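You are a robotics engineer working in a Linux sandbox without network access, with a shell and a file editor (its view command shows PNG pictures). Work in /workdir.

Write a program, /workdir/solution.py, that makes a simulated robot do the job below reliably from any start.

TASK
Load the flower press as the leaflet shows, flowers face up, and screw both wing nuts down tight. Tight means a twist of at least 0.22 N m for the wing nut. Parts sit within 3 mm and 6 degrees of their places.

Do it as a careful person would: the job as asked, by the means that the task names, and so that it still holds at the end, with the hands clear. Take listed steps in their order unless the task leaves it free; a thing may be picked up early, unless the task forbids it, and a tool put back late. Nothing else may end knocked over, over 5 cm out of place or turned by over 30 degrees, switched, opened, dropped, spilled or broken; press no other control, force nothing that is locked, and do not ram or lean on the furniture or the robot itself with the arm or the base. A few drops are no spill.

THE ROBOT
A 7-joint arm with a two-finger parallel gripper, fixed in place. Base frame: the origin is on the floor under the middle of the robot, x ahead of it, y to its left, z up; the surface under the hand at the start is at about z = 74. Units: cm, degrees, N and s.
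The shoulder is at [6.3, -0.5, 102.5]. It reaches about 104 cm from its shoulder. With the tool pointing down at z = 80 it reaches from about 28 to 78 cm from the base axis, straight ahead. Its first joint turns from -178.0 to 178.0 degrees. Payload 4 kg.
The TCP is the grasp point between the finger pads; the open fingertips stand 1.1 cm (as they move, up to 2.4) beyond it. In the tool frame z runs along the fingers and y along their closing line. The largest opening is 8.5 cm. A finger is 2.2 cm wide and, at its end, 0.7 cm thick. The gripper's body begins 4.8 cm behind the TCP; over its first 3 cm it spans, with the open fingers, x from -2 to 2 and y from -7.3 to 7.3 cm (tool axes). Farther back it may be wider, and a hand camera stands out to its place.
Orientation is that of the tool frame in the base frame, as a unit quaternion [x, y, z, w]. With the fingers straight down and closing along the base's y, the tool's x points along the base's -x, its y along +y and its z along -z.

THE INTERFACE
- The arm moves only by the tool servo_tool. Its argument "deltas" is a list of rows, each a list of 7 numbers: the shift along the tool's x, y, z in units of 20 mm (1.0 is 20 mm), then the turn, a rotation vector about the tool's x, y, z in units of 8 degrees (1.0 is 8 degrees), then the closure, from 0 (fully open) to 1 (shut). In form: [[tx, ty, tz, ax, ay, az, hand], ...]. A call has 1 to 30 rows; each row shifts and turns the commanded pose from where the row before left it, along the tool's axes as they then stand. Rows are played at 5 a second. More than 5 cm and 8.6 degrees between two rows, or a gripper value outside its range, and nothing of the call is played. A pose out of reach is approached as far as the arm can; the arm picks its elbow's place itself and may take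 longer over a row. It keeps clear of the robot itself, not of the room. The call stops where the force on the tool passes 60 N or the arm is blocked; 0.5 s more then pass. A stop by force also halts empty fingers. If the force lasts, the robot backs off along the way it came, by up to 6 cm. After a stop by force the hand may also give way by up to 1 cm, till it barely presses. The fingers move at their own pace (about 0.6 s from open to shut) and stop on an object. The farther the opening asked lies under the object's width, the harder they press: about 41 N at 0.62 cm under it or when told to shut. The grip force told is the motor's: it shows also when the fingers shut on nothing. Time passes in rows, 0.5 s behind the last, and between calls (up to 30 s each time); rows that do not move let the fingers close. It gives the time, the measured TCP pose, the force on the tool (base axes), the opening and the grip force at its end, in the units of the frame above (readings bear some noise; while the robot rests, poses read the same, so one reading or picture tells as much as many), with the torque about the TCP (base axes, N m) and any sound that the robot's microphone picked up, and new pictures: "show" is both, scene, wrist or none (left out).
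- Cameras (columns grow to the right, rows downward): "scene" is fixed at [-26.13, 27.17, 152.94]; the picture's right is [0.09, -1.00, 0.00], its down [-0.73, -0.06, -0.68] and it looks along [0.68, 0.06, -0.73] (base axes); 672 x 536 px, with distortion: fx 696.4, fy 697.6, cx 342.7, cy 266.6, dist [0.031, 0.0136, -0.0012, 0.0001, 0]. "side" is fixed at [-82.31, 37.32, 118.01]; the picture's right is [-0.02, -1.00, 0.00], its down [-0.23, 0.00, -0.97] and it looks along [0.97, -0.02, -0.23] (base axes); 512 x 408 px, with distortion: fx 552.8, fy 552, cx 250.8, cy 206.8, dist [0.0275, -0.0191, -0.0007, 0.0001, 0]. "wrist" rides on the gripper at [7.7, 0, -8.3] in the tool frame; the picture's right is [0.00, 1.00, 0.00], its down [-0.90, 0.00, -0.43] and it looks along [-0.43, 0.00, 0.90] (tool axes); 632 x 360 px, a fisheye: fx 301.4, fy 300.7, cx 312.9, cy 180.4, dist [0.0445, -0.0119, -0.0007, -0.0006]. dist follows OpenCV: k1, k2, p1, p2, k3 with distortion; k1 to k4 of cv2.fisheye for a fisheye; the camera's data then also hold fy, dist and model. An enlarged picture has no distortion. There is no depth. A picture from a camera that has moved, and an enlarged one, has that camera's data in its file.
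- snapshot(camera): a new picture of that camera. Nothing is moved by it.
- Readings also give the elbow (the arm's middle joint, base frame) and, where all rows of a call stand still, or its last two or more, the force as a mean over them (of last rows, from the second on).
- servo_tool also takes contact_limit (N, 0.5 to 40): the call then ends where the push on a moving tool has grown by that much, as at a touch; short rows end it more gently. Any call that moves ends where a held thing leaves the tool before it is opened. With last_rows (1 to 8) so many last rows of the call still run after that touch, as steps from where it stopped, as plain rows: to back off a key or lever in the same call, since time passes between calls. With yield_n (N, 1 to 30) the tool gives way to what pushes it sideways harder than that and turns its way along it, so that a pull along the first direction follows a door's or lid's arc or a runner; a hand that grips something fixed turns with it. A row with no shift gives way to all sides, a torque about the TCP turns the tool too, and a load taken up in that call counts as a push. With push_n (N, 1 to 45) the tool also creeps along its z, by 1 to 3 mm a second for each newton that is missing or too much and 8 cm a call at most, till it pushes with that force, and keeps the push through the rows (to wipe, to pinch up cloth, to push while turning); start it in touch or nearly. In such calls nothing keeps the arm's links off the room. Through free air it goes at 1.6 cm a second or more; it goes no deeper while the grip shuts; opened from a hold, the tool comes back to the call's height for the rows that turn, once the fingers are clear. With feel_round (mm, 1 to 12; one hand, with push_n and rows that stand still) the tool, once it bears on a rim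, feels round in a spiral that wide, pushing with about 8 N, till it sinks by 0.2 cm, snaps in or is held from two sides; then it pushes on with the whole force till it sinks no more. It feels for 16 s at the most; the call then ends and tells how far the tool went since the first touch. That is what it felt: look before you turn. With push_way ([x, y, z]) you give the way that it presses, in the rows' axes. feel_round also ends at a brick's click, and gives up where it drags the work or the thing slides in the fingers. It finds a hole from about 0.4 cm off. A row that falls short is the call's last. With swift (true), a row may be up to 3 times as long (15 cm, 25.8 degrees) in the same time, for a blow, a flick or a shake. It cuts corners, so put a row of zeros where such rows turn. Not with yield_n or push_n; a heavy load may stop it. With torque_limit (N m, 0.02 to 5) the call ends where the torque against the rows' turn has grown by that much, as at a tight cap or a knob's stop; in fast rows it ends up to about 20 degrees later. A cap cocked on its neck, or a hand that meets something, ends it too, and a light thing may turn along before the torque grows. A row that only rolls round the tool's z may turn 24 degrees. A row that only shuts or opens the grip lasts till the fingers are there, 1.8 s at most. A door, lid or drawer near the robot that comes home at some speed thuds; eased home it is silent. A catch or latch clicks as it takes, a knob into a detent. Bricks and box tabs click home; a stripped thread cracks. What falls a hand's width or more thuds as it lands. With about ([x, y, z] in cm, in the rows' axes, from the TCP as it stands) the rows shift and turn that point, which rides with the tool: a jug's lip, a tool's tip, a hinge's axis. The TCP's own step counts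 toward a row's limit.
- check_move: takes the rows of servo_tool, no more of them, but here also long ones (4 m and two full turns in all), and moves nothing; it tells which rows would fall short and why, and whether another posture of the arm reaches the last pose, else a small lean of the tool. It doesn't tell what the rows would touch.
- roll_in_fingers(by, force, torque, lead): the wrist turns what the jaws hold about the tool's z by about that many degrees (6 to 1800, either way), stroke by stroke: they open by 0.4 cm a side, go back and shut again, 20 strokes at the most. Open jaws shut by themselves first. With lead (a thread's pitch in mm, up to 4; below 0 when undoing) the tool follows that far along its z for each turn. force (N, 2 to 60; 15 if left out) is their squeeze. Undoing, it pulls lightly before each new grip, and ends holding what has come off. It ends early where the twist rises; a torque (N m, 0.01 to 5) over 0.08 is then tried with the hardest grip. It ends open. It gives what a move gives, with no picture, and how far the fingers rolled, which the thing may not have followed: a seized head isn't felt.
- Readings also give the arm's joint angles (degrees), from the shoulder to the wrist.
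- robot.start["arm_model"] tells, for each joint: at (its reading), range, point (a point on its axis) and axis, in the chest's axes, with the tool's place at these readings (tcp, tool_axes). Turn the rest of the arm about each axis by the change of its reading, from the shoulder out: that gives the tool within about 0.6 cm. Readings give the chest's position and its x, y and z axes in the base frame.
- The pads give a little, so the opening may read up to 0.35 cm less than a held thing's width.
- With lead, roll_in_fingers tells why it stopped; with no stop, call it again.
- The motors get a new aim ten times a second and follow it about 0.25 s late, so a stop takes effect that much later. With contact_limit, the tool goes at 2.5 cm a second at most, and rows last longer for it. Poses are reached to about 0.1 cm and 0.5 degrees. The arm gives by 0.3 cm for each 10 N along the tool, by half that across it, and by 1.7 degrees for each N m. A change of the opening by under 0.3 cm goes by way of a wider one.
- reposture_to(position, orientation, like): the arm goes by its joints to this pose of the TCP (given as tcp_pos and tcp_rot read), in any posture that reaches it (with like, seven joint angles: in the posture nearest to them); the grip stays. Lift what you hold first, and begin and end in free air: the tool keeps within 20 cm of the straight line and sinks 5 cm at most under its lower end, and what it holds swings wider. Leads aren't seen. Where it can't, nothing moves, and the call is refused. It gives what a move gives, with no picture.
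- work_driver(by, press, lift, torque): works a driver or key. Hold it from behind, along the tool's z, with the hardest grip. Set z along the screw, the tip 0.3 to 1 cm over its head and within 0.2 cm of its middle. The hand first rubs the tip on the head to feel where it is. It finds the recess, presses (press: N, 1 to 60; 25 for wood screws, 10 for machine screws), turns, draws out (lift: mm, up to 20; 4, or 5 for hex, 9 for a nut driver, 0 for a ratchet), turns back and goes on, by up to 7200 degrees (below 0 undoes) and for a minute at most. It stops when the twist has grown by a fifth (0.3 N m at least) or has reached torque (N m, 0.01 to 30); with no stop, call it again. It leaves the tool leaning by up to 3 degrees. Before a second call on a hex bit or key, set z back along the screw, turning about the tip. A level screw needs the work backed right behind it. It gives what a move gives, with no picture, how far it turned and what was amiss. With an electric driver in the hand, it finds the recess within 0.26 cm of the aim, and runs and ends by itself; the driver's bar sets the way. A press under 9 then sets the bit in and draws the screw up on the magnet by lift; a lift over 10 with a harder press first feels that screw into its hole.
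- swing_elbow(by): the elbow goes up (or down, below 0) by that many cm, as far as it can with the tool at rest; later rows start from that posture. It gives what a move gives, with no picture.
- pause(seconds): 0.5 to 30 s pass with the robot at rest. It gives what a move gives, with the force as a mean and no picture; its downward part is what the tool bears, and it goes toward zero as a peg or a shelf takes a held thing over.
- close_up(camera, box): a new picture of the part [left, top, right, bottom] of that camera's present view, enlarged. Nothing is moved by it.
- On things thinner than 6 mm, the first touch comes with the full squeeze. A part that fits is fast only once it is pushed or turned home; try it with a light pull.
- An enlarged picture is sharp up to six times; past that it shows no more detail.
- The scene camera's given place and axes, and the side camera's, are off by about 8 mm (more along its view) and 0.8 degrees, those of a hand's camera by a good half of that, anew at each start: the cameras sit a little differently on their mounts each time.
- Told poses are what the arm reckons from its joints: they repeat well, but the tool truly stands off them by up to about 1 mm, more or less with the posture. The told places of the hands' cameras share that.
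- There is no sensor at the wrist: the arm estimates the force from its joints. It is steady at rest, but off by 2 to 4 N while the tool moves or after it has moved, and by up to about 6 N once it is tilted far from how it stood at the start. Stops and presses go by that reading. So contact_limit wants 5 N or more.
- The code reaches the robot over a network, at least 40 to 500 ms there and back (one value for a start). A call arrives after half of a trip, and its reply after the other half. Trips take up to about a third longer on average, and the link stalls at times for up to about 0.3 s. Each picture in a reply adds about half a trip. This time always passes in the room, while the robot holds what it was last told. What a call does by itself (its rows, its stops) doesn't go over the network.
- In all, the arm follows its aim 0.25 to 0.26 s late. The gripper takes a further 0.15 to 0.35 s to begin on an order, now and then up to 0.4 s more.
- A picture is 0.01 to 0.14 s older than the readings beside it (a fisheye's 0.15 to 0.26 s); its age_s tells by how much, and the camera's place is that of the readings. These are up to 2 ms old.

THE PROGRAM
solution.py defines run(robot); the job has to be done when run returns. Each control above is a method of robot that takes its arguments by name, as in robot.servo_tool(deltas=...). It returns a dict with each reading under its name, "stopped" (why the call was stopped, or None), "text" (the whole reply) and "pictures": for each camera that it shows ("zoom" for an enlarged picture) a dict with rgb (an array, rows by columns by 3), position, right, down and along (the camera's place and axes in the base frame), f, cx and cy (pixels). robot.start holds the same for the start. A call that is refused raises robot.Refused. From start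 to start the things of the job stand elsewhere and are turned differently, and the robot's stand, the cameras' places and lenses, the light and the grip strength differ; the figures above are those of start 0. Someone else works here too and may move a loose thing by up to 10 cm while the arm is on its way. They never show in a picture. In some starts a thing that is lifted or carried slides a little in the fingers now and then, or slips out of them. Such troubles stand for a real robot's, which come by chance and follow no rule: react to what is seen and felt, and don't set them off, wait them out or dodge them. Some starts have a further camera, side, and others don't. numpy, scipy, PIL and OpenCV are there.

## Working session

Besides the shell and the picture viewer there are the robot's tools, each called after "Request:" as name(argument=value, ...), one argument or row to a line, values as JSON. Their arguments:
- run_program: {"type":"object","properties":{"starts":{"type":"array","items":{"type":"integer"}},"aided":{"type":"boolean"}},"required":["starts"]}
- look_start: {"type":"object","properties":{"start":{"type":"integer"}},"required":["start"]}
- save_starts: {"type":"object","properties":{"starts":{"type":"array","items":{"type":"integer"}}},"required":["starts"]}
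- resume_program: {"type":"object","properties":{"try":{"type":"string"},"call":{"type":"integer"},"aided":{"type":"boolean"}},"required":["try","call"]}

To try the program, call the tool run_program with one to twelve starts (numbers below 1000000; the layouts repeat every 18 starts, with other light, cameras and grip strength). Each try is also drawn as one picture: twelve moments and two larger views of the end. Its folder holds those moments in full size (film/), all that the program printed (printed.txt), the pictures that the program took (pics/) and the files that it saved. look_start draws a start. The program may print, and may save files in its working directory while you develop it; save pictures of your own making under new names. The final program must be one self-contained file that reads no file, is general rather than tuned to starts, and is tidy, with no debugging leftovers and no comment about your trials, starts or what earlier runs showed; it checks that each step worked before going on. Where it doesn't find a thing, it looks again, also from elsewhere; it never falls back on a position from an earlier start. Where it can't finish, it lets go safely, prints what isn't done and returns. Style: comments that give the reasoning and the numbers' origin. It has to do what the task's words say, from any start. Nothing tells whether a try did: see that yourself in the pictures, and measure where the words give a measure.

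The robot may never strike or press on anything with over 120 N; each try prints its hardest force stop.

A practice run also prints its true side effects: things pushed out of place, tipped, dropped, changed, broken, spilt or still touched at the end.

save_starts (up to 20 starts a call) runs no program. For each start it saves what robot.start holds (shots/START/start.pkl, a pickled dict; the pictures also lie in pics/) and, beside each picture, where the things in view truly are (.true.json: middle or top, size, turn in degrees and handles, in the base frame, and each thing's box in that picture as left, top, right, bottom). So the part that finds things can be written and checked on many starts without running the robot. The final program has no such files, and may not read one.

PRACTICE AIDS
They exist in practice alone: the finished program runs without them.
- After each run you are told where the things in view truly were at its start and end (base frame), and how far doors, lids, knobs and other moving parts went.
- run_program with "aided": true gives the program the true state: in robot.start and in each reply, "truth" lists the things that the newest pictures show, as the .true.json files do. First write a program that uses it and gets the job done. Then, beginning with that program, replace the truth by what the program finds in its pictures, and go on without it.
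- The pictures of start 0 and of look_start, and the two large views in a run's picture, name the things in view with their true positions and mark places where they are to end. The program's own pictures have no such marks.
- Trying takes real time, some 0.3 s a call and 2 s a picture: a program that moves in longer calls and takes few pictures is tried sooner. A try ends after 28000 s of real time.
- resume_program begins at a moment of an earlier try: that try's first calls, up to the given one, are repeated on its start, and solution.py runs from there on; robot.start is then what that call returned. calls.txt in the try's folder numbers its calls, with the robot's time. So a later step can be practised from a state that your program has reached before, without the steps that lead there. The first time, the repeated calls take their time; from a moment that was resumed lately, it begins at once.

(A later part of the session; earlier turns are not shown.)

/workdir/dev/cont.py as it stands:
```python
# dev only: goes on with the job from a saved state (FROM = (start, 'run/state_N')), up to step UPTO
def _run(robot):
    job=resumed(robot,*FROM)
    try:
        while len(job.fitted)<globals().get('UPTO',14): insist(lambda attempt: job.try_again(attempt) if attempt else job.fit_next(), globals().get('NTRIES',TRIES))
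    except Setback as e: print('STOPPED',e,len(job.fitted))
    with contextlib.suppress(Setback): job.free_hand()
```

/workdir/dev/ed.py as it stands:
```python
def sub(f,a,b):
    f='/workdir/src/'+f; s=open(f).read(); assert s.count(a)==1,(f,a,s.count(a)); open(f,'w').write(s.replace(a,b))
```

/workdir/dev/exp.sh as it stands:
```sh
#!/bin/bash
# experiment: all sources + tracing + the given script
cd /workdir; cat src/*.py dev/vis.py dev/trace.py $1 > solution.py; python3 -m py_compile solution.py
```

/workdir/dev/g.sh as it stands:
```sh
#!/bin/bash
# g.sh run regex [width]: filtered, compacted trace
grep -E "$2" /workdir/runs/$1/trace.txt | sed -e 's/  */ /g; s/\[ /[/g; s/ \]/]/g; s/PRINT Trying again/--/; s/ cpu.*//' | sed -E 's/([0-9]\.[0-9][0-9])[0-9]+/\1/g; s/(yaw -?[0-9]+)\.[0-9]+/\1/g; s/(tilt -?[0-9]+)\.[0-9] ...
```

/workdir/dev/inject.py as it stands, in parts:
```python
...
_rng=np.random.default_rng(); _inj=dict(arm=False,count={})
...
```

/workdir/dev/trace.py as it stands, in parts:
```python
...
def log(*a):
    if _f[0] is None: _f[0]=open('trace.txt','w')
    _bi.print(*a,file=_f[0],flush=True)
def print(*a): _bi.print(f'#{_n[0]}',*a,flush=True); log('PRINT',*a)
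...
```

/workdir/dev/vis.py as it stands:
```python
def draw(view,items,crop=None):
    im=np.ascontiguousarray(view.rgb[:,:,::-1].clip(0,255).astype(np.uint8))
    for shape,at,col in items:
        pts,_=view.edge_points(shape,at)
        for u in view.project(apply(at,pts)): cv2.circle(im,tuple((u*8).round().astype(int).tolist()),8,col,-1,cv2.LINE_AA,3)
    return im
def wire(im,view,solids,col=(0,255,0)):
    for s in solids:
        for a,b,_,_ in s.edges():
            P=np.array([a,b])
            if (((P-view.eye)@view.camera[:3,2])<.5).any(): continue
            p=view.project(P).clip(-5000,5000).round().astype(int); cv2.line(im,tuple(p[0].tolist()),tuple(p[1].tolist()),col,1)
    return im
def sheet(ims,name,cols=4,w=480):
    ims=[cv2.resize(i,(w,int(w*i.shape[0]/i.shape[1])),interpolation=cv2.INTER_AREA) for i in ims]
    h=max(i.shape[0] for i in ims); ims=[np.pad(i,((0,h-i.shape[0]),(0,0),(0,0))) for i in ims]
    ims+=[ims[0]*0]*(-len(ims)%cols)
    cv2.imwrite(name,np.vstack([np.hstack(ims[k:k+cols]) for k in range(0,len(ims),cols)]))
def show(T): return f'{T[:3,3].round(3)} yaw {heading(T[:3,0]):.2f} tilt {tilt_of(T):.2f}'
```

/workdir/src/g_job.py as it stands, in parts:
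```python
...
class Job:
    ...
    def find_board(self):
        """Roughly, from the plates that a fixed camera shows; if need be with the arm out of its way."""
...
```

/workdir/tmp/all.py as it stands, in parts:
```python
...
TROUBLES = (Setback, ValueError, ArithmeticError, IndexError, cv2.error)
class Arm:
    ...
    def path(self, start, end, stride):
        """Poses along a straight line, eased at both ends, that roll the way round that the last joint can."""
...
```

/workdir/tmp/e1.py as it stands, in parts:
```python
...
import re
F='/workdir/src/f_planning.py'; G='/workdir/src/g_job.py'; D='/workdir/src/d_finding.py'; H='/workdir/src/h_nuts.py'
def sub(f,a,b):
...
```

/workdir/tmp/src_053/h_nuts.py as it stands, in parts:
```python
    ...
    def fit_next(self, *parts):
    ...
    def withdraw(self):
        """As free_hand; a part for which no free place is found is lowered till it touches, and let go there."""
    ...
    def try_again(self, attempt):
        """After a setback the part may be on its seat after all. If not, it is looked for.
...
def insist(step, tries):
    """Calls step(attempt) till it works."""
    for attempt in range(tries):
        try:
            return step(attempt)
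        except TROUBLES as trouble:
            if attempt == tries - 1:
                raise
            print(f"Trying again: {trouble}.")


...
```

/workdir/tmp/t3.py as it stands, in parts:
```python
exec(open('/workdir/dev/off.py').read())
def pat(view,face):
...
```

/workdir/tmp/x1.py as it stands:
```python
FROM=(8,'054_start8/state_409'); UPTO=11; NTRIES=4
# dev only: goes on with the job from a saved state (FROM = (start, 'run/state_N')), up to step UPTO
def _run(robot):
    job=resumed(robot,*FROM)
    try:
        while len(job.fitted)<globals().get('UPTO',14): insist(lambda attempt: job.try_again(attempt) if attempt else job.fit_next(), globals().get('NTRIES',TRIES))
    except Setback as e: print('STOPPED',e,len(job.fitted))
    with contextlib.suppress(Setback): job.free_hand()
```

```bash
cd /workdir; dev/g.sh 055_start8 '^(PUSH|GRASP|PRINT|FIT.*best_pose|>> )' 170 | head -30; grep -A10 '^PUSH' runs/055_start8/trace.txt | sed -e 's/  */ /g' | cut -c1-220 | grep '#'; (echo "FROM=(8,'054_start8/state_409'); UPTO=12; NTRIES=5"; cat dev/cont.py) > tmp/x1.py; dev/exp.sh tmp/x1.py
```

```text
>> fit_next
>> take
GRASP none [5.12 4.48 0.07] yaw 44 tilt 0
>> shove
PUSH washer [5.12 4.48 0.04] yaw 44 tilt 0 ('[2.80 5.28 2.51] yaw 90 tilt 180', array([6., 0., 0.]))
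--: there was no room to take the washer.
>> try_again 1
>> free_hand
>> check_seated washer -5.9 1
>> free_hand
>> check_plates
>> inspect washer 0
FIT 6 best_pose washer share 1.00 at [9.13 4.55 0.07] yaw 45 tilt 0 moved [0.03 -0.06 0.07] [0.7 0.2 0.]
FIT 7 best_pose washer share 0.99 at [9.13 4.55 0.07] yaw -74 tilt 0 moved [-0.11 -0.06 -0.26] [-0.5 -21.2 0.2]
FIT 8 best_pose washer share 0.99 at [9.13 4.55 0.07] yaw -54 tilt 1 moved [-0.11 -0.06 -0.26] [-0.2 -21. 0.3]
FIT 9 best_pose washer share 1.00 at [9.14 4.55 0.07] yaw 144 tilt 0 moved [-0.11 0.08 -0.26] [0.4 -22.5 -0.4]
FIT 10 best_pose washer share 0.98 at [9.13 4.55 0.07] yaw -94 tilt 1 moved [-0.11 -0.06 -0.26] [-0.7 -21.2 0.2]
FIT 11 best_pose washer share 1.00 at [9.14 4.55 0.07] yaw 124 tilt 0 moved [-0.11 0.08 -0.26] [0.7 -22. -0.4]
FIT 12 best_pose washer share 1.00 at [9.14 4.54 0.06] yaw 45 tilt 0 moved [-0.00 -0.00 -0.01] [-0.6 -0.4 0.]
FIT 13 best_pose washer share 1.00 at [9.15 4.57 0.12] yaw 45 tilt 0 moved [0.02 0.00 0.04] [-0.5 -0.2 0.]
>> fit_next
>> take
GRASP washer w 1.91 open 3.01 tool [2.88 -9.46 3.12] yaw 89 tilt 180 roll -8 in hand [0. 0. 2.15] yaw 45 tilt 180 next 0.0
>> thread_on -5.9
>> slide_down
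>> check_seated washer -5.9 0
>> free_hand
PRINT end
 #7 t812.0 grip n=1 p[48.82, 32.85, 82.71] F[-0.1, 0.3, -0.3] T[-0.1, -0.04, -0.02] gap 0.75 0.0 j[3, 84, -2, 52, -51] ['mean force: [-0.15, 0.44, -0.34]']
 #8 t815.6 follow n=14 p[52.11, 37.54, 81.57] F[0.1, -1.2, 0.3] T[0.08, 0.05, 0.06] gap 0.75 0.1 j[-12, 70, 11, 59, -1] ['mean force: [0.15, -1.0, -0.06]']
 #9 t819.1 follow n=14 {'contact_limit': 7} p[51.98, 37.47, 77.75] F[-0.1, 0.2, -0.4] T[-0.07, -0.02, -0.04] gap 0.75 0.0 j[-11, 72, 11, 54, -2] ['mean force: [-0.19, -0.07, -0.05]']
 #10 t820.3 settle n=3 p[52.04, 37.42, 77.67] F[-1.1, 0.0, -0.4] T[-0.14, -0.2, 0.01] gap 0.75 0.0 j[-11, 72, 11, 54, -2] ['mean force: [-1.02, 0.11, -0.18]']
 #11 t821.5 settle n=3 p[52.02, 37.56, 77.64] F[-0.8, -0.7, 1.4] T[-0.18, -0.25, -0.01] gap 0.75 0.1 j[-11, 72, 11, 54, -2] ['mean force: [-0.87, -0.78, 1.13]']
 #12 t822.8 settle n=3 p[52.0, 37.59, 77.64] F[-1.1, 0.1, 3.2] T[-0.18, -0.14, -0.09] gap 0.75 0.1 j[-11, 72, 11, 54, -1] ['mean force: [-1.17, -0.02, 3.1]']
 #13 t827.4 follow n=20 {'contact_limit': 12} p[56.25, 33.45, 77.79] F[-1.9, 3.1, 6.2] T[-0.37, 0.04, -0.12] gap 0.65 0.0 j[-12, 69, 11, 56, 4] ['mean force: [-1.75, 3.11, 6.08]']
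 #14 t829.9 follow n=9 p[55.99, 33.62, 81.53] F[0.5, 0.8, -1.8] T[-0.16, -0.01, -0.01] gap 0.65 0.1 j[-12, 68, 11, 60, 4] ['mean force: [0.69, 0.92, -1.94]']
```

Request:
resume_program(
  try="054_start8",
  call=409,
  aided=true,
)

```text
start 8: the program ran to its end; ended at 1101 s after 155 calls; force stops 0; side effects: none; picture: runs/056_start8/film.png
truly, at the start (base frame, cm): felt pad middle [17.8, 39.0, 76.2], turned -45.0 degrees; yellow flower card middle [55.3, 12.9, 76.1], turned -45.0 degrees; felt pad middle [23.5, 44.7, 76.2], turned -45.0 degrees; blue flower card middle [49.6, 7.2, 76.1], turned -45.0 degrees; felt pad middle [29.1, 50.3, 76.2], turned -45.0 degrees; pink flower card middle [61.0, 18.5, 76.1], turned -45.0 degrees; felt pad middle [34.8, 56.0, 76.2], turned -45.0 degrees; press lid middle [66.6, 24.2, 76.5], turned -45.0 degrees; rubber buffer middle [36.0, 25.7, 75.6], turned 16.0 degrees; washer middle [37.6, 31.0, 76.2], turned 135.0 degrees; rubber buffer middle [48.4, 45.0, 75.6], turned 128.0 degrees; washer middle [41.6, 27.0, 76.2], turned 135.0 degrees; wing nut middle [49.3, 22.6, 76.1], turned 77.0 degrees; wing nut middle [54.0, 26.5, 76.1], turned 11.0 degrees; press base middle [46.3, 35.7, 78.5], turned -45.0 degrees; press board middle [49.9, 39.2, 75.1], turned -45.0 degrees
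truly, at the end (base frame, cm): felt pad middle [46.3, 35.8, 78.8], turned -45.0 degrees; yellow flower card middle [46.4, 35.8, 77.1], turned -45.0 degrees; felt pad middle [46.3, 35.8, 78.1], turned -45.0 degrees; blue flower card middle [46.3, 35.8, 77.8], turned -45.0 degrees; felt pad middle [46.3, 35.8, 76.8], turned -45.0 degrees; pink flower card middle [46.3, 35.9, 78.5], turned -45.0 degrees; felt pad middle [46.3, 35.8, 77.5], turned -45.0 degrees; press lid middle [46.3, 35.8, 79.5], turned -45.0 degrees; rubber buffer middle [50.5, 31.6, 80.4], turned 13.0 degrees; washer middle [50.5, 31.6, 80.9], turned 141.0 degrees; rubber buffer middle [42.2, 40.0, 80.4], turned 107.0 degrees; washer middle [42.2, 40.0, 80.9], turned 160.0 degrees; wing nut middle [49.3, 22.6, 76.1], turned 77.0 degrees; wing nut middle [54.0, 26.5, 76.1], turned 11.0 degrees; press base middle [46.3, 35.8, 78.5], turned -45.0 degrees; press board middle [49.9, 39.2, 75.1], turned -45.0 degrees
#14 Trying again: there was no room to take the washer.
#72 Trying again: there was no room to take the washer.
#106 Trying again: the arm stopped short (stopped in row 3: the held thing left the tool; the commanded pose is now the measured one).
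#155 end cpu 33
```

```bash
cd /workdir; dev/g.sh 056_start8 '^(PUSH|GRASP|PRINT)' 170 | head -30; grep -B14 'PRINT Trying again: the arm' runs/056_start8/trace.txt | sed -e 's/  */ /g' | cut -c1-220
```

```text
GRASP none [5.12 4.48 0.07] yaw 44 tilt 0
PUSH washer [5.14 4.48 0.06] yaw 44 tilt 0 ('[2.82 5.28 2.52] yaw 90 tilt 180', array([6., 0., 0.]))
--: there was no room to take the washer.
GRASP washer w 1.91 open 3.01 tool [2.88 -9.46 3.12] yaw 89 tilt 180 roll -8 in hand [0. 0. 2.15] yaw 45 tilt 180 next 0.0
GRASP none [8.78 4.52 0.07] yaw 44 tilt 0
PUSH washer [8.79 4.53 0.06] yaw 44 tilt 0 ('[6.65 5.52 2.53] yaw 75 tilt 180', array([5.79, -1.55, 0.]))
--: there was no room to take the washer.
GRASP washer w 1.91 open 3.01 tool [12.58 3.45 2.53] yaw 149 tilt 138 roll -78 in hand [-1.12 0. 2.28] yaw 101 tilt 138 next 0.0
--: the arm stopped short (stopped in row 3: the held thing left the tool; the commanded pose is now the measured one).
GRASP washer w 1.91 open 3.01 tool [12.18 3.49 2.55] yaw 134 tilt 145 roll -65 in hand [-1.12 0. 2.29] yaw 90 tilt 145 next 0.0
PRINT end
 #98 t989.5 follow n=12 p[58.26, 27.37, 79.92] F[2.2, -0.5, -0.4] T[0.05, -0.05, 0.3] gap 3.07 0.1 j[-48, 75, 3, 51, 94] ['mean force: [2.36, -0.74, -0.18]']
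 #99 look r=1.9602213286529309
FIT 38 find_again washer share 1.00 at [12.073 3.794 0.074] yaw 45.00 tilt 0.23 moved [ 0.058 -0.069 -0.01 ] [0.1 0.2 0. ]
FIT 39 find_again washer share 1.00 at [12.073 3.794 0.073] yaw 44.99 tilt 0.19 moved [-0.012 0.001 -0.081] [0.1 0.2 0. ]
 #100 t992.8 follow n=12 {'contact_limit': 7} p[57.75, 29.18, 77.75] F[2.7, -0.5, 1.7] T[-0.08, 0.0, 0.33] gap 3.04 0.1 j[-48, 76, 3, 48, 93] ['mean force: [2.91, -0.4, 1.86]']
 #101 t994.0 settle n=3 p[57.76, 29.18, 77.71] F[3.0, 0.3, 3.2] T[-0.1, 0.07, 0.34] gap 3.04 0.1 j[-48, 76, 3, 47, 94] ['mean force: [2.64, -0.07, 2.67]']
 #102 t995.2 settle n=3 p[57.76, 29.18, 77.71] F[3.8, -0.2, 4.1] T[-0.11, 0.1, 0.33] gap 3.04 0.0 j[-48, 76, 3, 47, 94] ['mean force: [3.87, -0.26, 4.06]']
 #103 t996.5 settle n=3 p[57.75, 29.21, 77.72] F[2.6, -0.7, 4.8] T[0.01, 0.05, 0.23] gap 3.07 0.3 j[-48, 76, 4, 48, 94] ['mean force: [2.33, -1.59, 5.3]']
 #104 t997.7 settle n=3 p[57.79, 29.22, 77.71] F[2.0, -3.5, 7.2] T[0.08, -0.1, 0.17] gap 3.07 0.2 j[-48, 76, 3, 48, 94] ['mean force: [2.04, -3.13, 6.65]']
 #105 t999.1 grip n=1 p[57.69, 29.26, 77.78] F[4.9, -0.9, 6.7] T[0.06, 0.34, 0.5] gap 1.87 29.4 j[-48, 76, 3, 48, 94] ['mean force: [3.32, -1.9, 7.15]']
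 #106 t1000.3 follow n=5 p[57.46, 29.28, 78.23] F[2.6, 0.1, 1.0] T[-0.14, 0.04, 0.24] gap 1.12 0.1 j[-48, 76, 3, 48, 93] stopped in row 3: the held thing left the tool; the commanded pose is now the measured one 
!! take: the arm stopped short (stopped in row 3: the held thing left the tool; the commanded pose is now the measured one)
!! fit_next: the arm stopped short (stopped in row 3: the held thing left the tool; the commanded pose is now the measured one)
!! try_again: the arm stopped short (stopped in row 3: the held thing left the tool; the commanded pose is now the measured one)
PRINT Trying again: the arm stopped short (stopped in row 3: the held thing left the tool; the commanded pose is now the measured one).
```

```bash
cd /workdir; python3 - <<'E'
import sys; sys.path.insert(0,'/workdir/dev')
from ed import sub
sub('h_nuts.py','''    except TROUBLES as trouble:
        left =''','''    except Exception as trouble:  # whatever went wrong, the hand has to let go and get clear
        left =''')
E
cat > dev/e6.py <<'E'
# dev only (after inject.py): plate drops, and the lid is flagged face down
def _run(robot):
    job=Job(robot); job.find_board(); insist(job.prepare,3)
    try:
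        while len(job.fitted)<UPTO:
            for p in job.loose:
                if p.name=='lid' and len(job.fitted)==7 and _rng.random()<.6: p.face_down=True; log('DROPPED flagged lid')
            insist(lambda attempt: job.try_again(attempt) if attempt else job.fit_next(), 6)
    except Setback as e: print('STOPPED',e,len(job.fitted))
    with contextlib.suppress(Setback): job.withdraw()
_rf=read_face
def read_face(v,f):
    r=_rf(v,f); log('FOUND face plain,turned',r); return r
E
(echo "DROP=PLATES; UPTO=8; EARLIEST=0.55; PDROP=0.6"; cat dev/inject.py dev/e6.py) > tmp/x1.py; dev/exp.sh tmp/x1.py; cp -r src tmp/src_057
```

```text
(no output)
```

Request:
run_program(
  starts=[0,5,7,9,11,13],
  aided=true,
)

```text
start 0: the program ran to its end; ended at 807 s after 339 calls; force stops 0; side effects: none; picture: runs/057_start0/film.png
truly, at the start (base frame, cm): felt pad middle [17.8, 39.0, 76.2], turned -45.0 degrees; yellow flower card middle [55.3, 12.9, 76.1], turned -45.0 degrees; felt pad middle [23.5, 44.7, 76.2], turned -45.0 degrees; blue flower card middle [49.6, 7.2, 76.1], turned -45.0 degrees; felt pad middle [29.1, 50.3, 76.2], turned -45.0 degrees; pink flower card middle [61.0, 18.5, 76.1], turned -45.0 degrees; felt pad middle [34.8, 56.0, 76.2], turned -45.0 degrees; press lid middle [66.6, 24.2, 76.5], turned -45.0 degrees; rubber buffer middle [23.9, 26.0, 74.9], turned 126.0 degrees; washer middle [37.6, 31.0, 76.2], turned 135.0 degrees; rubber buffer middle [48.9, 22.8, 75.6], turned -49.0 degrees; washer middle [41.6, 27.0, 76.2], turned 135.0 degrees; wing nut middle [34.6, 39.9, 76.1], turned 174.0 degrees; wing nut middle [36.6, 15.7, 76.1], turned -44.0 degrees; press base middle [46.3, 35.7, 78.5], turned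 -45.0 degrees; press board middle [49.9, 39.2, 75.1], turned -45.0 degrees
truly, at the end (base frame, cm): felt pad middle [46.3, 35.7, 78.8], turned -45.0 degrees; yellow flower card middle [46.3, 35.6, 77.1], turned -45.0 degrees; felt pad middle [46.3, 35.6, 78.1], turned -45.0 degrees; blue flower card middle [46.3, 35.5, 77.8], turned -45.0 degrees; felt pad middle [46.4, 35.6, 76.8], turned -45.0 degrees; pink flower card middle [46.3, 35.6, 78.5], turned -45.0 degrees; felt pad middle [46.2, 35.6, 77.5], turned -45.0 degrees; press lid middle [46.3, 35.6, 79.5], turned -45.0 degrees; rubber buffer middle [23.9, 26.0, 74.9], turned 126.0 degrees; washer middle [37.6, 30.9, 76.2], turned 120.0 degrees; rubber buffer middle [48.9, 22.8, 75.6], turned -49.0 degrees; washer middle [41.6, 26.9, 76.2], turned 136.0 degrees; wing nut middle [34.6, 39.9, 76.1], turned 174.0 degrees; wing nut middle [36.6, 15.7, 76.1], turned -44.0 degrees; press base middle [46.3, 35.6, 78.5], turned -45.0 degrees; press board middle [49.9, 39.2, 75.1], turned -45.0 degrees
#79 Trying again: the arm stopped short (None).
#127 Trying again: the felt pad has slipped from the fingers.
#159 Trying again: the arm stopped short (None).
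#219 Trying again: the arm stopped short (None).
#268 Trying again: the arm stopped short (None).
#334 Trying again: the lid has slipped from the fingers.
#339 end cpu 215

start 5: the program ran to its end; ended at 670 s after 299 calls; force stops 0; side effects: none; picture: runs/057_start5/film.png
truly, at the start (base frame, cm): felt pad middle [28.4, 35.5, 76.2], turned -45.0 degrees; yellow flower card middle [65.9, 9.3, 76.1], turned -45.0 degrees; felt pad middle [34.1, 41.2, 76.2], turned -45.0 degrees; blue flower card middle [60.2, 3.7, 76.1], turned -45.0 degrees; felt pad middle [39.7, 46.8, 76.2], turned -45.0 degrees; pink flower card middle [71.6, 15.0, 76.1], turned -45.0 degrees; felt pad middle [45.4, 52.5, 76.2], turned -45.0 degrees; press lid middle [77.2, 20.6, 76.5], turned -45.0 degrees; rubber buffer middle [49.1, 39.3, 75.6], turned -25.0 degrees; washer middle [48.2, 27.4, 76.2], turned 135.0 degrees; rubber buffer middle [52.8, 19.2, 75.6], turned 145.0 degrees; washer middle [52.2, 23.5, 76.2], turned 135.0 degrees; wing nut middle [37.7, 24.8, 76.1], turned -141.0 degrees; wing nut middle [38.7, 18.0, 74.9], turned -85.0 degrees; press base middle [56.9, 32.2, 78.5], turned -45.0 degrees; press board middle [60.5, 35.7, 75.1], turned -45.0 degrees
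truly, at the end (base frame, cm): felt pad middle [56.8, 32.1, 78.8], turned -45.0 degrees; yellow flower card middle [56.8, 32.1, 77.1], turned -45.0 degrees; felt pad middle [56.8, 32.2, 78.1], turned -45.0 degrees; blue flower card middle [56.7, 32.2, 77.8], turned -45.0 degrees; felt pad middle [56.9, 32.2, 76.8], turned -46.0 degrees; pink flower card middle [56.9, 32.1, 78.5], turned -46.0 degrees; felt pad middle [56.8, 32.2, 77.5], turned -45.0 degrees; press lid middle [56.7, 32.2, 79.5], turned -45.0 degrees; rubber buffer middle [49.1, 39.3, 75.6], turned -25.0 degrees; washer middle [48.2, 27.4, 76.2], turned 135.0 degrees; rubber buffer middle [52.8, 19.2, 75.6], turned 145.0 degrees; washer middle [52.2, 23.5, 76.2], turned 135.0 degrees; wing nut middle [37.7, 24.8, 76.1], turned -141.0 degrees; wing nut middle [38.7, 18.0, 74.9], turned -85.0 degrees; press base middle [56.8, 32.2, 78.5], turned -45.0 degrees; press board middle [60.5, 35.7, 75.1], turned -45.0 degrees
#80 Trying again: the arm stopped short (None).
#133 Trying again: the felt pad has slipped from the fingers.
#151 Trying again: the arm stopped short (None).
#232 Trying again: the pink card has slipped from the fingers.
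#257 Trying again: the lid is no longer where it was.
#299 end cpu 192

start 7: the program ran to its end; ended at 1274 s after 554 calls; force stops 0; side effects: felt pad is still touched; pink card is still touched; picture: runs/057_start7/film.png
truly, at the start (base frame, cm): felt pad middle [24.9, 39.0, 76.2], turned -45.0 degrees; yellow flower card middle [62.4, 12.9, 76.1], turned -45.0 degrees; felt pad middle [30.5, 44.7, 76.2], turned -45.0 degrees; blue flower card middle [56.7, 7.2, 76.1], turned -45.0 degrees; felt pad middle [36.2, 50.3, 76.2], turned -45.0 degrees; pink flower card middle [68.0, 18.5, 76.1], turned -45.0 degrees; felt pad middle [41.9, 56.0, 76.2], turned -45.0 degrees; press lid middle [73.7, 24.2, 76.5], turned -45.0 degrees; rubber buffer middle [43.6, 36.3, 75.6], turned -9.0 degrees; washer middle [44.7, 31.0, 76.2], turned 135.0 degrees; rubber buffer middle [46.7, 15.8, 75.6], turned -81.0 degrees; washer middle [48.6, 27.0, 76.2], turned 135.0 degrees; wing nut middle [57.1, 24.3, 76.1], turned -115.0 degrees; wing nut middle [48.1, 8.5, 74.9], turned 149.0 degrees; press base middle [53.4, 35.7, 78.5], turned -45.0 degrees; press board middle [56.9, 39.2, 75.1], turned -45.0 degrees
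truly, at the end (base frame, cm): felt pad middle [27.1, 35.4, 76.2], turned -47.0 degrees; yellow flower card middle [55.9, 32.7, 77.1], turned -44.0 degrees; felt pad middle [25.7, 38.3, 88.9], turned -47.0 degrees; blue flower card middle [55.9, 32.7, 77.8], turned -44.0 degrees; felt pad middle [55.8, 32.6, 76.8], turned -44.0 degrees; pink flower card middle [25.7, 38.3, 89.2], turned -47.0 degrees; felt pad middle [55.9, 32.7, 77.5], turned -44.0 degrees; press lid middle [76.3, 21.4, 76.5], turned -44.0 degrees; rubber buffer middle [46.1, 33.1, 75.6], turned -8.0 degrees; washer middle [47.2, 27.8, 76.2], turned 136.0 degrees; rubber buffer middle [49.4, 12.7, 75.6], turned -80.0 degrees; washer middle [51.2, 23.9, 76.2], turned 136.0 degrees; wing nut middle [59.7, 21.3, 76.1], turned -114.0 degrees; wing nut middle [48.1, 8.5, 74.9], turned 149.0 degrees; press base middle [55.8, 32.6, 78.5], turned -44.0 degrees; press board middle [59.3, 36.2, 75.1], turned -44.0 degrees
#93 Trying again: the arm stopped short (None).
#162 Trying again: the felt pad has slipped from the fingers.
#221 Trying again: the arm stopped short (None).
#254 Trying again: the pink card has slipped from the fingers.
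#308 Trying again: the pink card is no longer where it was.
#469 Trying again: the pink card is no longer where it was.
#522 Trying again: the pink card is no longer where it was.
#553 STOPPED the pink card has slipped from the fingers 5
#554 end cpu 353

start 9: the program ran to its end; ended at 1127 s after 371 calls; force stops 0; side effects: none; picture: runs/057_start9/film.png
truly, at the start (base frame, cm): felt pad middle [17.8, 53.2, 76.2], turned -45.0 degrees; yellow flower card middle [55.3, 27.0, 76.1], turned -45.0 degrees; felt pad middle [23.5, 58.8, 76.2], turned -45.0 degrees; blue flower card middle [49.6, 21.4, 76.1], turned -45.0 degrees; felt pad middle [29.1, 64.5, 76.2], turned -45.0 degrees; pink flower card middle [61.0, 32.7, 76.1], turned -45.0 degrees; felt pad middle [34.8, 70.1, 76.2], turned -45.0 degrees; press lid middle [66.6, 38.3, 76.5], turned -45.0 degrees; rubber buffer middle [58.7, 49.6, 75.6], turned 128.0 degrees; washer middle [37.6, 45.1, 76.2], turned 135.0 degrees; rubber buffer middle [26.7, 45.0, 75.6], turned -173.0 degrees; washer middle [41.6, 41.2, 76.2], turned 135.0 degrees; wing nut middle [45.0, 61.7, 76.1], turned -26.0 degrees; wing nut middle [41.2, 35.5, 76.1], turned 169.0 degrees; press base middle [46.3, 49.9, 78.5], turned -45.0 degrees; press board middle [49.9, 53.4, 75.1], turned -45.0 degrees
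truly, at the end (base frame, cm): felt pad middle [17.8, 53.2, 76.2], turned -45.0 degrees; yellow flower card middle [46.4, 49.9, 77.1], turned -44.0 degrees; felt pad middle [23.5, 58.8, 76.2], turned -45.0 degrees; blue flower card middle [48.4, 41.0, 76.3], turned -39.0 degrees; felt pad middle [46.3, 49.8, 76.8], turned -45.0 degrees; pink flower card middle [61.1, 32.2, 76.1], turned -47.0 degrees; felt pad middle [46.3, 49.8, 77.5], turned -44.0 degrees; press lid middle [66.6, 38.3, 76.5], turned -45.0 degrees; rubber buffer middle [58.7, 49.6, 75.6], turned 128.0 degrees; washer middle [37.6, 45.1, 76.2], turned 135.0 degrees; rubber buffer middle [26.7, 45.0, 75.6], turned -173.0 degrees; washer middle [41.6, 41.2, 76.2], turned 135.0 degrees; wing nut middle [45.0, 61.7, 76.1], turned -26.0 degrees; wing nut middle [41.2, 35.5, 76.1], turned 169.0 degrees; press base middle [46.3, 49.8, 78.5], turned -45.0 degrees; press board middle [49.9, 53.4, 75.1], turned -45.0 degrees
#88 Trying again: the arm stopped short (None).
#154 Trying again: the arm stopped short (None).
#204 Trying again: the arm stopped short (None).
#233 Trying again: the blue card has slipped from the fingers.
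#263 Trying again: the blue card has slipped from the fingers.
#315 Trying again: the blue card has slipped from the fingers.
#342 Trying again: the fingers did not close on the blue card.
#370 STOPPED the blue card has slipped from the fingers 3
#371 end cpu 381

start 11: the program ran to its end; ended at 748 s after 310 calls; force stops 0; side effects: none; picture: runs/057_start11/film.png
truly, at the start (base frame, cm): felt pad middle [21.4, 28.4, 76.2], turned -45.0 degrees; yellow flower card middle [58.8, 2.3, 76.1], turned -45.0 degrees; felt pad middle [27.0, 34.1, 76.2], turned -45.0 degrees; blue flower card middle [53.2, -3.4, 76.1], turned -45.0 degrees; felt pad middle [32.7, 39.7, 76.2], turned -45.0 degrees; pink flower card middle [64.5, 7.9, 76.1], turned -45.0 degrees; felt pad middle [38.3, 45.4, 76.2], turned -45.0 degrees; press lid middle [70.1, 13.6, 76.5], turned -45.0 degrees; rubber buffer middle [59.0, 17.2, 75.6], turned 139.0 degrees; washer middle [41.2, 20.4, 76.2], turned 135.0 degrees; rubber buffer middle [42.7, 3.0, 75.6], turned -13.0 degrees; washer middle [45.1, 16.4, 76.2], turned 135.0 degrees; wing nut middle [37.5, 12.2, 76.1], turned 40.0 degrees; wing nut middle [30.4, 12.4, 75.1], turned 45.0 degrees
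truly, at the end (base frame, cm): felt pad middle [49.8, 25.1, 78.8], turned -45.0 degrees; yellow flower card middle [49.9, 25.1, 77.1], turned -46.0 degrees; felt pad middle [50.0, 25.0, 78.1], turned -46.0 degrees; blue flower card middle [49.9, 25.0, 77.8], turned -46.0 degrees; felt pad middle [49.9, 25.0, 76.8], turned -45.0 degrees; pink flower card middle [50.0, 25.0, 78.5], turned -45.0 degrees; felt pad middle [49.8, 25.0, 77.5], turned -46.0 degrees; press lid middle [49.8, 25.0, 79.5], turned -45.0 degrees; rubber buffer middle [59.0, 17.2, 75.6], turned 139.0 degrees; washer middle [41.2, 20.4, 76.2], turned 135.0 degrees; rubber buffer middle [42.7, 3.0, 75.6], turned -13.0 degrees; washer middle [45.1, 16.4, 76.2], turned 135.0 degrees; wing nut middle [37.5, 12.2, 76.1], turned 40.0 degrees; wing nut middle [30.4, 12.4, 75.1], turned 45.0 degrees; press base middle [49.9, 25.1, 78.5], turned -45.0 degrees; press board middle [53.4, 28.6, 75.1], turned -45.0 degrees
#81 Trying again: the yellow card has slipped from the fingers.
#130 Trying again: the felt pad has slipped from the fingers.
#200 Trying again: the blue card has slipped from the fingers.
#213 Trying again: the felt pad has slipped from the fingers.
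#269 Trying again: the arm stopped short (None).
#310 end cpu 191

start 13: the program ran to its end; ended at 1247 s after 510 calls; force stops 1, the hardest at 70 N; side effects: none; picture: runs/057_start13/film.png
truly, at the start (base frame, cm): felt pad middle [24.9, 46.1, 76.2], turned -45.0 degrees; yellow flower card middle [62.4, 19.9, 76.1], turned -45.0 degrees; felt pad middle [30.5, 51.8, 76.2], turned -45.0 degrees; blue flower card middle [56.7, 14.3, 76.1], turned -45.0 degrees; felt pad middle [36.2, 57.4, 76.2], turned -45.0 degrees; pink flower card middle [68.0, 25.6, 76.1], turned -45.0 degrees; felt pad middle [41.9, 63.1, 76.2], turned -45.0 degrees; press lid middle [73.7, 31.3, 76.5], turned -45.0 degrees; rubber buffer middle [46.7, 27.5, 75.6], turned 99.0 degrees; washer middle [44.7, 38.0, 76.2], turned 135.0 degrees; rubber buffer middle [80.5, 35.0, 75.6], turned 118.0 degrees; washer middle [48.6, 34.1, 76.2], turned 135.0 degrees; wing nut middle [58.4, 49.8, 76.1], turned 63.0 degrees; wing nut middle [41.3, 22.5, 75.1], turned 22.0 degrees
truly, at the end (base frame, cm): felt pad middle [53.5, 42.7, 78.8], turned -46.0 degrees; yellow flower card middle [53.5, 42.7, 77.1], turned -45.0 degrees; felt pad middle [53.5, 42.7, 78.1], turned -45.0 degrees; blue flower card middle [53.5, 42.7, 77.8], turned -45.0 degrees; felt pad middle [53.4, 42.8, 76.8], turned -45.0 degrees; pink flower card middle [53.4, 42.8, 78.5], turned -45.0 degrees; felt pad middle [53.5, 42.8, 77.5], turned -45.0 degrees; press lid middle [53.4, 42.7, 79.5], turned -45.0 degrees; rubber buffer middle [46.7, 27.5, 75.6], turned 99.0 degrees; washer middle [44.7, 38.0, 76.2], turned 135.0 degrees; rubber buffer middle [80.5, 35.0, 75.6], turned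 118.0 degrees; washer middle [48.6, 34.1, 76.2], turned 135.0 degrees; wing nut middle [58.4, 49.8, 76.1], turned 63.0 degrees; wing nut middle [41.3, 22.5, 75.0], turned 22.0 degrees; press base middle [53.4, 42.8, 78.5], turned -45.0 degrees; press board middle [56.9, 46.3, 75.1], turned -45.0 degrees
#57 Trying again: the arm stopped short (None).
#137 Trying again: the felt pad has slipped from the fingers.
#153 Trying again: the blue card has slipped from the fingers.
#184 Trying again: there was no room to take the blue card.
#211 Trying again: the blue card has slipped from the fingers.
#263 Trying again: the arm stopped short (stopped in row 11: the held thing left the tool; the commanded pose is now the measured one).
#359 Trying again: the arm stopped short (None).
#469 Trying again: the arm stopped short (None).
#510 end cpu 408
```

```bash
cd /workdir; dev/g.sh 057_start7 '^(DROPPED|TRUE|FOUND|GRASP|PUSH|PRINT|>> (lay_down|turn_over|shove|free_hand)|!! (free|lay))' 170 | tail -62
```

```text
FOUND buffer [13.5 -19.1 0.4] tilt 0 [316, 328]
TRUE washer [1.1 -9.9 1.2] tilt 0
TRUE washer [6.7 -9.9 1.2] tilt 0
FOUND washer [1.1 -10. 1.1] tilt 0 [316, 328]
FOUND washer [6.7 -9.9 1.] tilt 0 [316, 328]
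TRUE wing nut [14.5 -5.7 1.1] tilt 0
TRUE wing nut [15.4 -22.9 -0.1] tilt 0
FOUND wing nut [15.6 -23. -0.2] tilt 0 [316, 328]
FOUND wing nut [14.6 -5.7 0.7] tilt 12 [316, 328]
TRUE pink card [-24.2 -17.8 1.9] yaw -4 tilt 0
FOUND face plain,turned (np.False_, np.False_)
FOUND pink card [-24.1 -17.7 1.8] 647] yaw -3 tilt 0 [316, 328]
GRASP pink card w 5.00 open 6.10 tool [-24.12 -17.72 3.34] yaw -3 tilt 180 roll 115 in hand [0. 0. 1.69] yaw -0 tilt 180 next 0.0
>> lay_down
GRASP pink card w 5.00 open 6.10 tool [-22.5 -1.8 2.49] yaw 0 tilt 180 roll 104 in hand [-0. 0. 1.69] yaw -0 tilt 180 next 0.0
>> lay_down
GRASP pink card w 5.00 open 6.10 tool [-22.5 -1.8 2.49] yaw -180 tilt 180 roll -76 in hand [0. -0. 1.69] yaw 180 tilt 180 next 0.0
>> lay_down
GRASP pink card w 5.00 open 6.10 tool [-22.5 -17.8 2.49] yaw 0 tilt 180 roll 109 in hand [-0. 0. 1.69] yaw -0 tilt 180 next 0.0
--: the pink card is no longer where it was.
>> free_hand
>> free_hand
TRUE buffer [-3.4 -7. 0.6] tilt 0
TRUE buffer [13.4 -19. 0.6] tilt 0
FOUND buffer [-3.3 -7.1 0.8] tilt 38 [479, 491]
FOUND buffer [13.5 -19.1 0.4] tilt 0 [479, 491]
TRUE washer [1.1 -9.9 1.2] tilt 0
TRUE washer [6.7 -9.9 1.2] tilt 0
FOUND washer [1.1 -10. 1.1] tilt 0 [479, 491]
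FOUND washer [6.7 -9.9 1.] tilt 0 [479, 491]
TRUE wing nut [14.5 -5.7 1.1] tilt 0
TRUE wing nut [15.4 -22.9 -0.1] tilt 0
FOUND wing nut [15.6 -23. -0.2] tilt 0 [479, 491]
FOUND wing nut [14.6 -5.7 0.7] tilt 12 [479, 491]
TRUE pink card [-21.6 -17.6 1.9] yaw 0 tilt 0
FOUND face plain,turned (np.False_, np.False_)
FOUND pink card [-21.6 -17.6 1.8] .636] yaw 0 tilt 0 [479, 491]
GRASP pink card w 5.00 open 6.10 tool [-21.61 -17.58 3.33] yaw -179 tilt 180 roll -72 in hand [0. 0. 1.69] yaw 180 tilt 180 next 0.0
>> lay_down
GRASP pink card w 5.00 open 6.10 tool [-24.1 -17.8 2.49] yaw -180 tilt 180 roll -69 in hand [-1.6 0. 1.69] yaw 180 tilt 180 next 0.0
--: the pink card is no longer where it was.
>> free_hand
>> free_hand
TRUE buffer [-3.4 -7. 0.6] tilt 0
TRUE buffer [13.4 -19. 0.6] tilt 0
FOUND buffer [-3.3 -7.1 0.8] tilt 38 [530, 542]
FOUND buffer [13.5 -19.1 0.4] tilt 0 [530, 542]
TRUE washer [1.1 -9.9 1.2] tilt 0
TRUE washer [6.7 -9.9 1.2] tilt 0
FOUND washer [1.1 -10. 1.1] tilt 0 [530, 542]
FOUND washer [6.7 -9.9 1.] tilt 0 [530, 542]
TRUE wing nut [14.5 -5.7 1.1] tilt 0
TRUE wing nut [15.4 -22.9 -0.1] tilt 0
FOUND wing nut [15.6 -23. -0.2] tilt 0 [530, 542]
FOUND wing nut [14.6 -5.7 0.7] tilt 12 [530, 542]
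TRUE pink card [-21.8 -17.8 1.9] yaw -2 tilt 0
FOUND face plain,turned (np.False_, np.False_)
FOUND pink card [-21.7 -17.7 1.8] 622] yaw -1 tilt 0 [530, 542]
GRASP pink card w 5.00 open 6.10 tool [-21.52 -17.68 3.30] yaw -1 tilt 173 roll 107 in hand [0.01 0. 1.69] yaw -0 tilt 173 next 0.0
PRINT STOPPED the pink card has slipped from the fingers 5
>> free_hand
PRINT end
```

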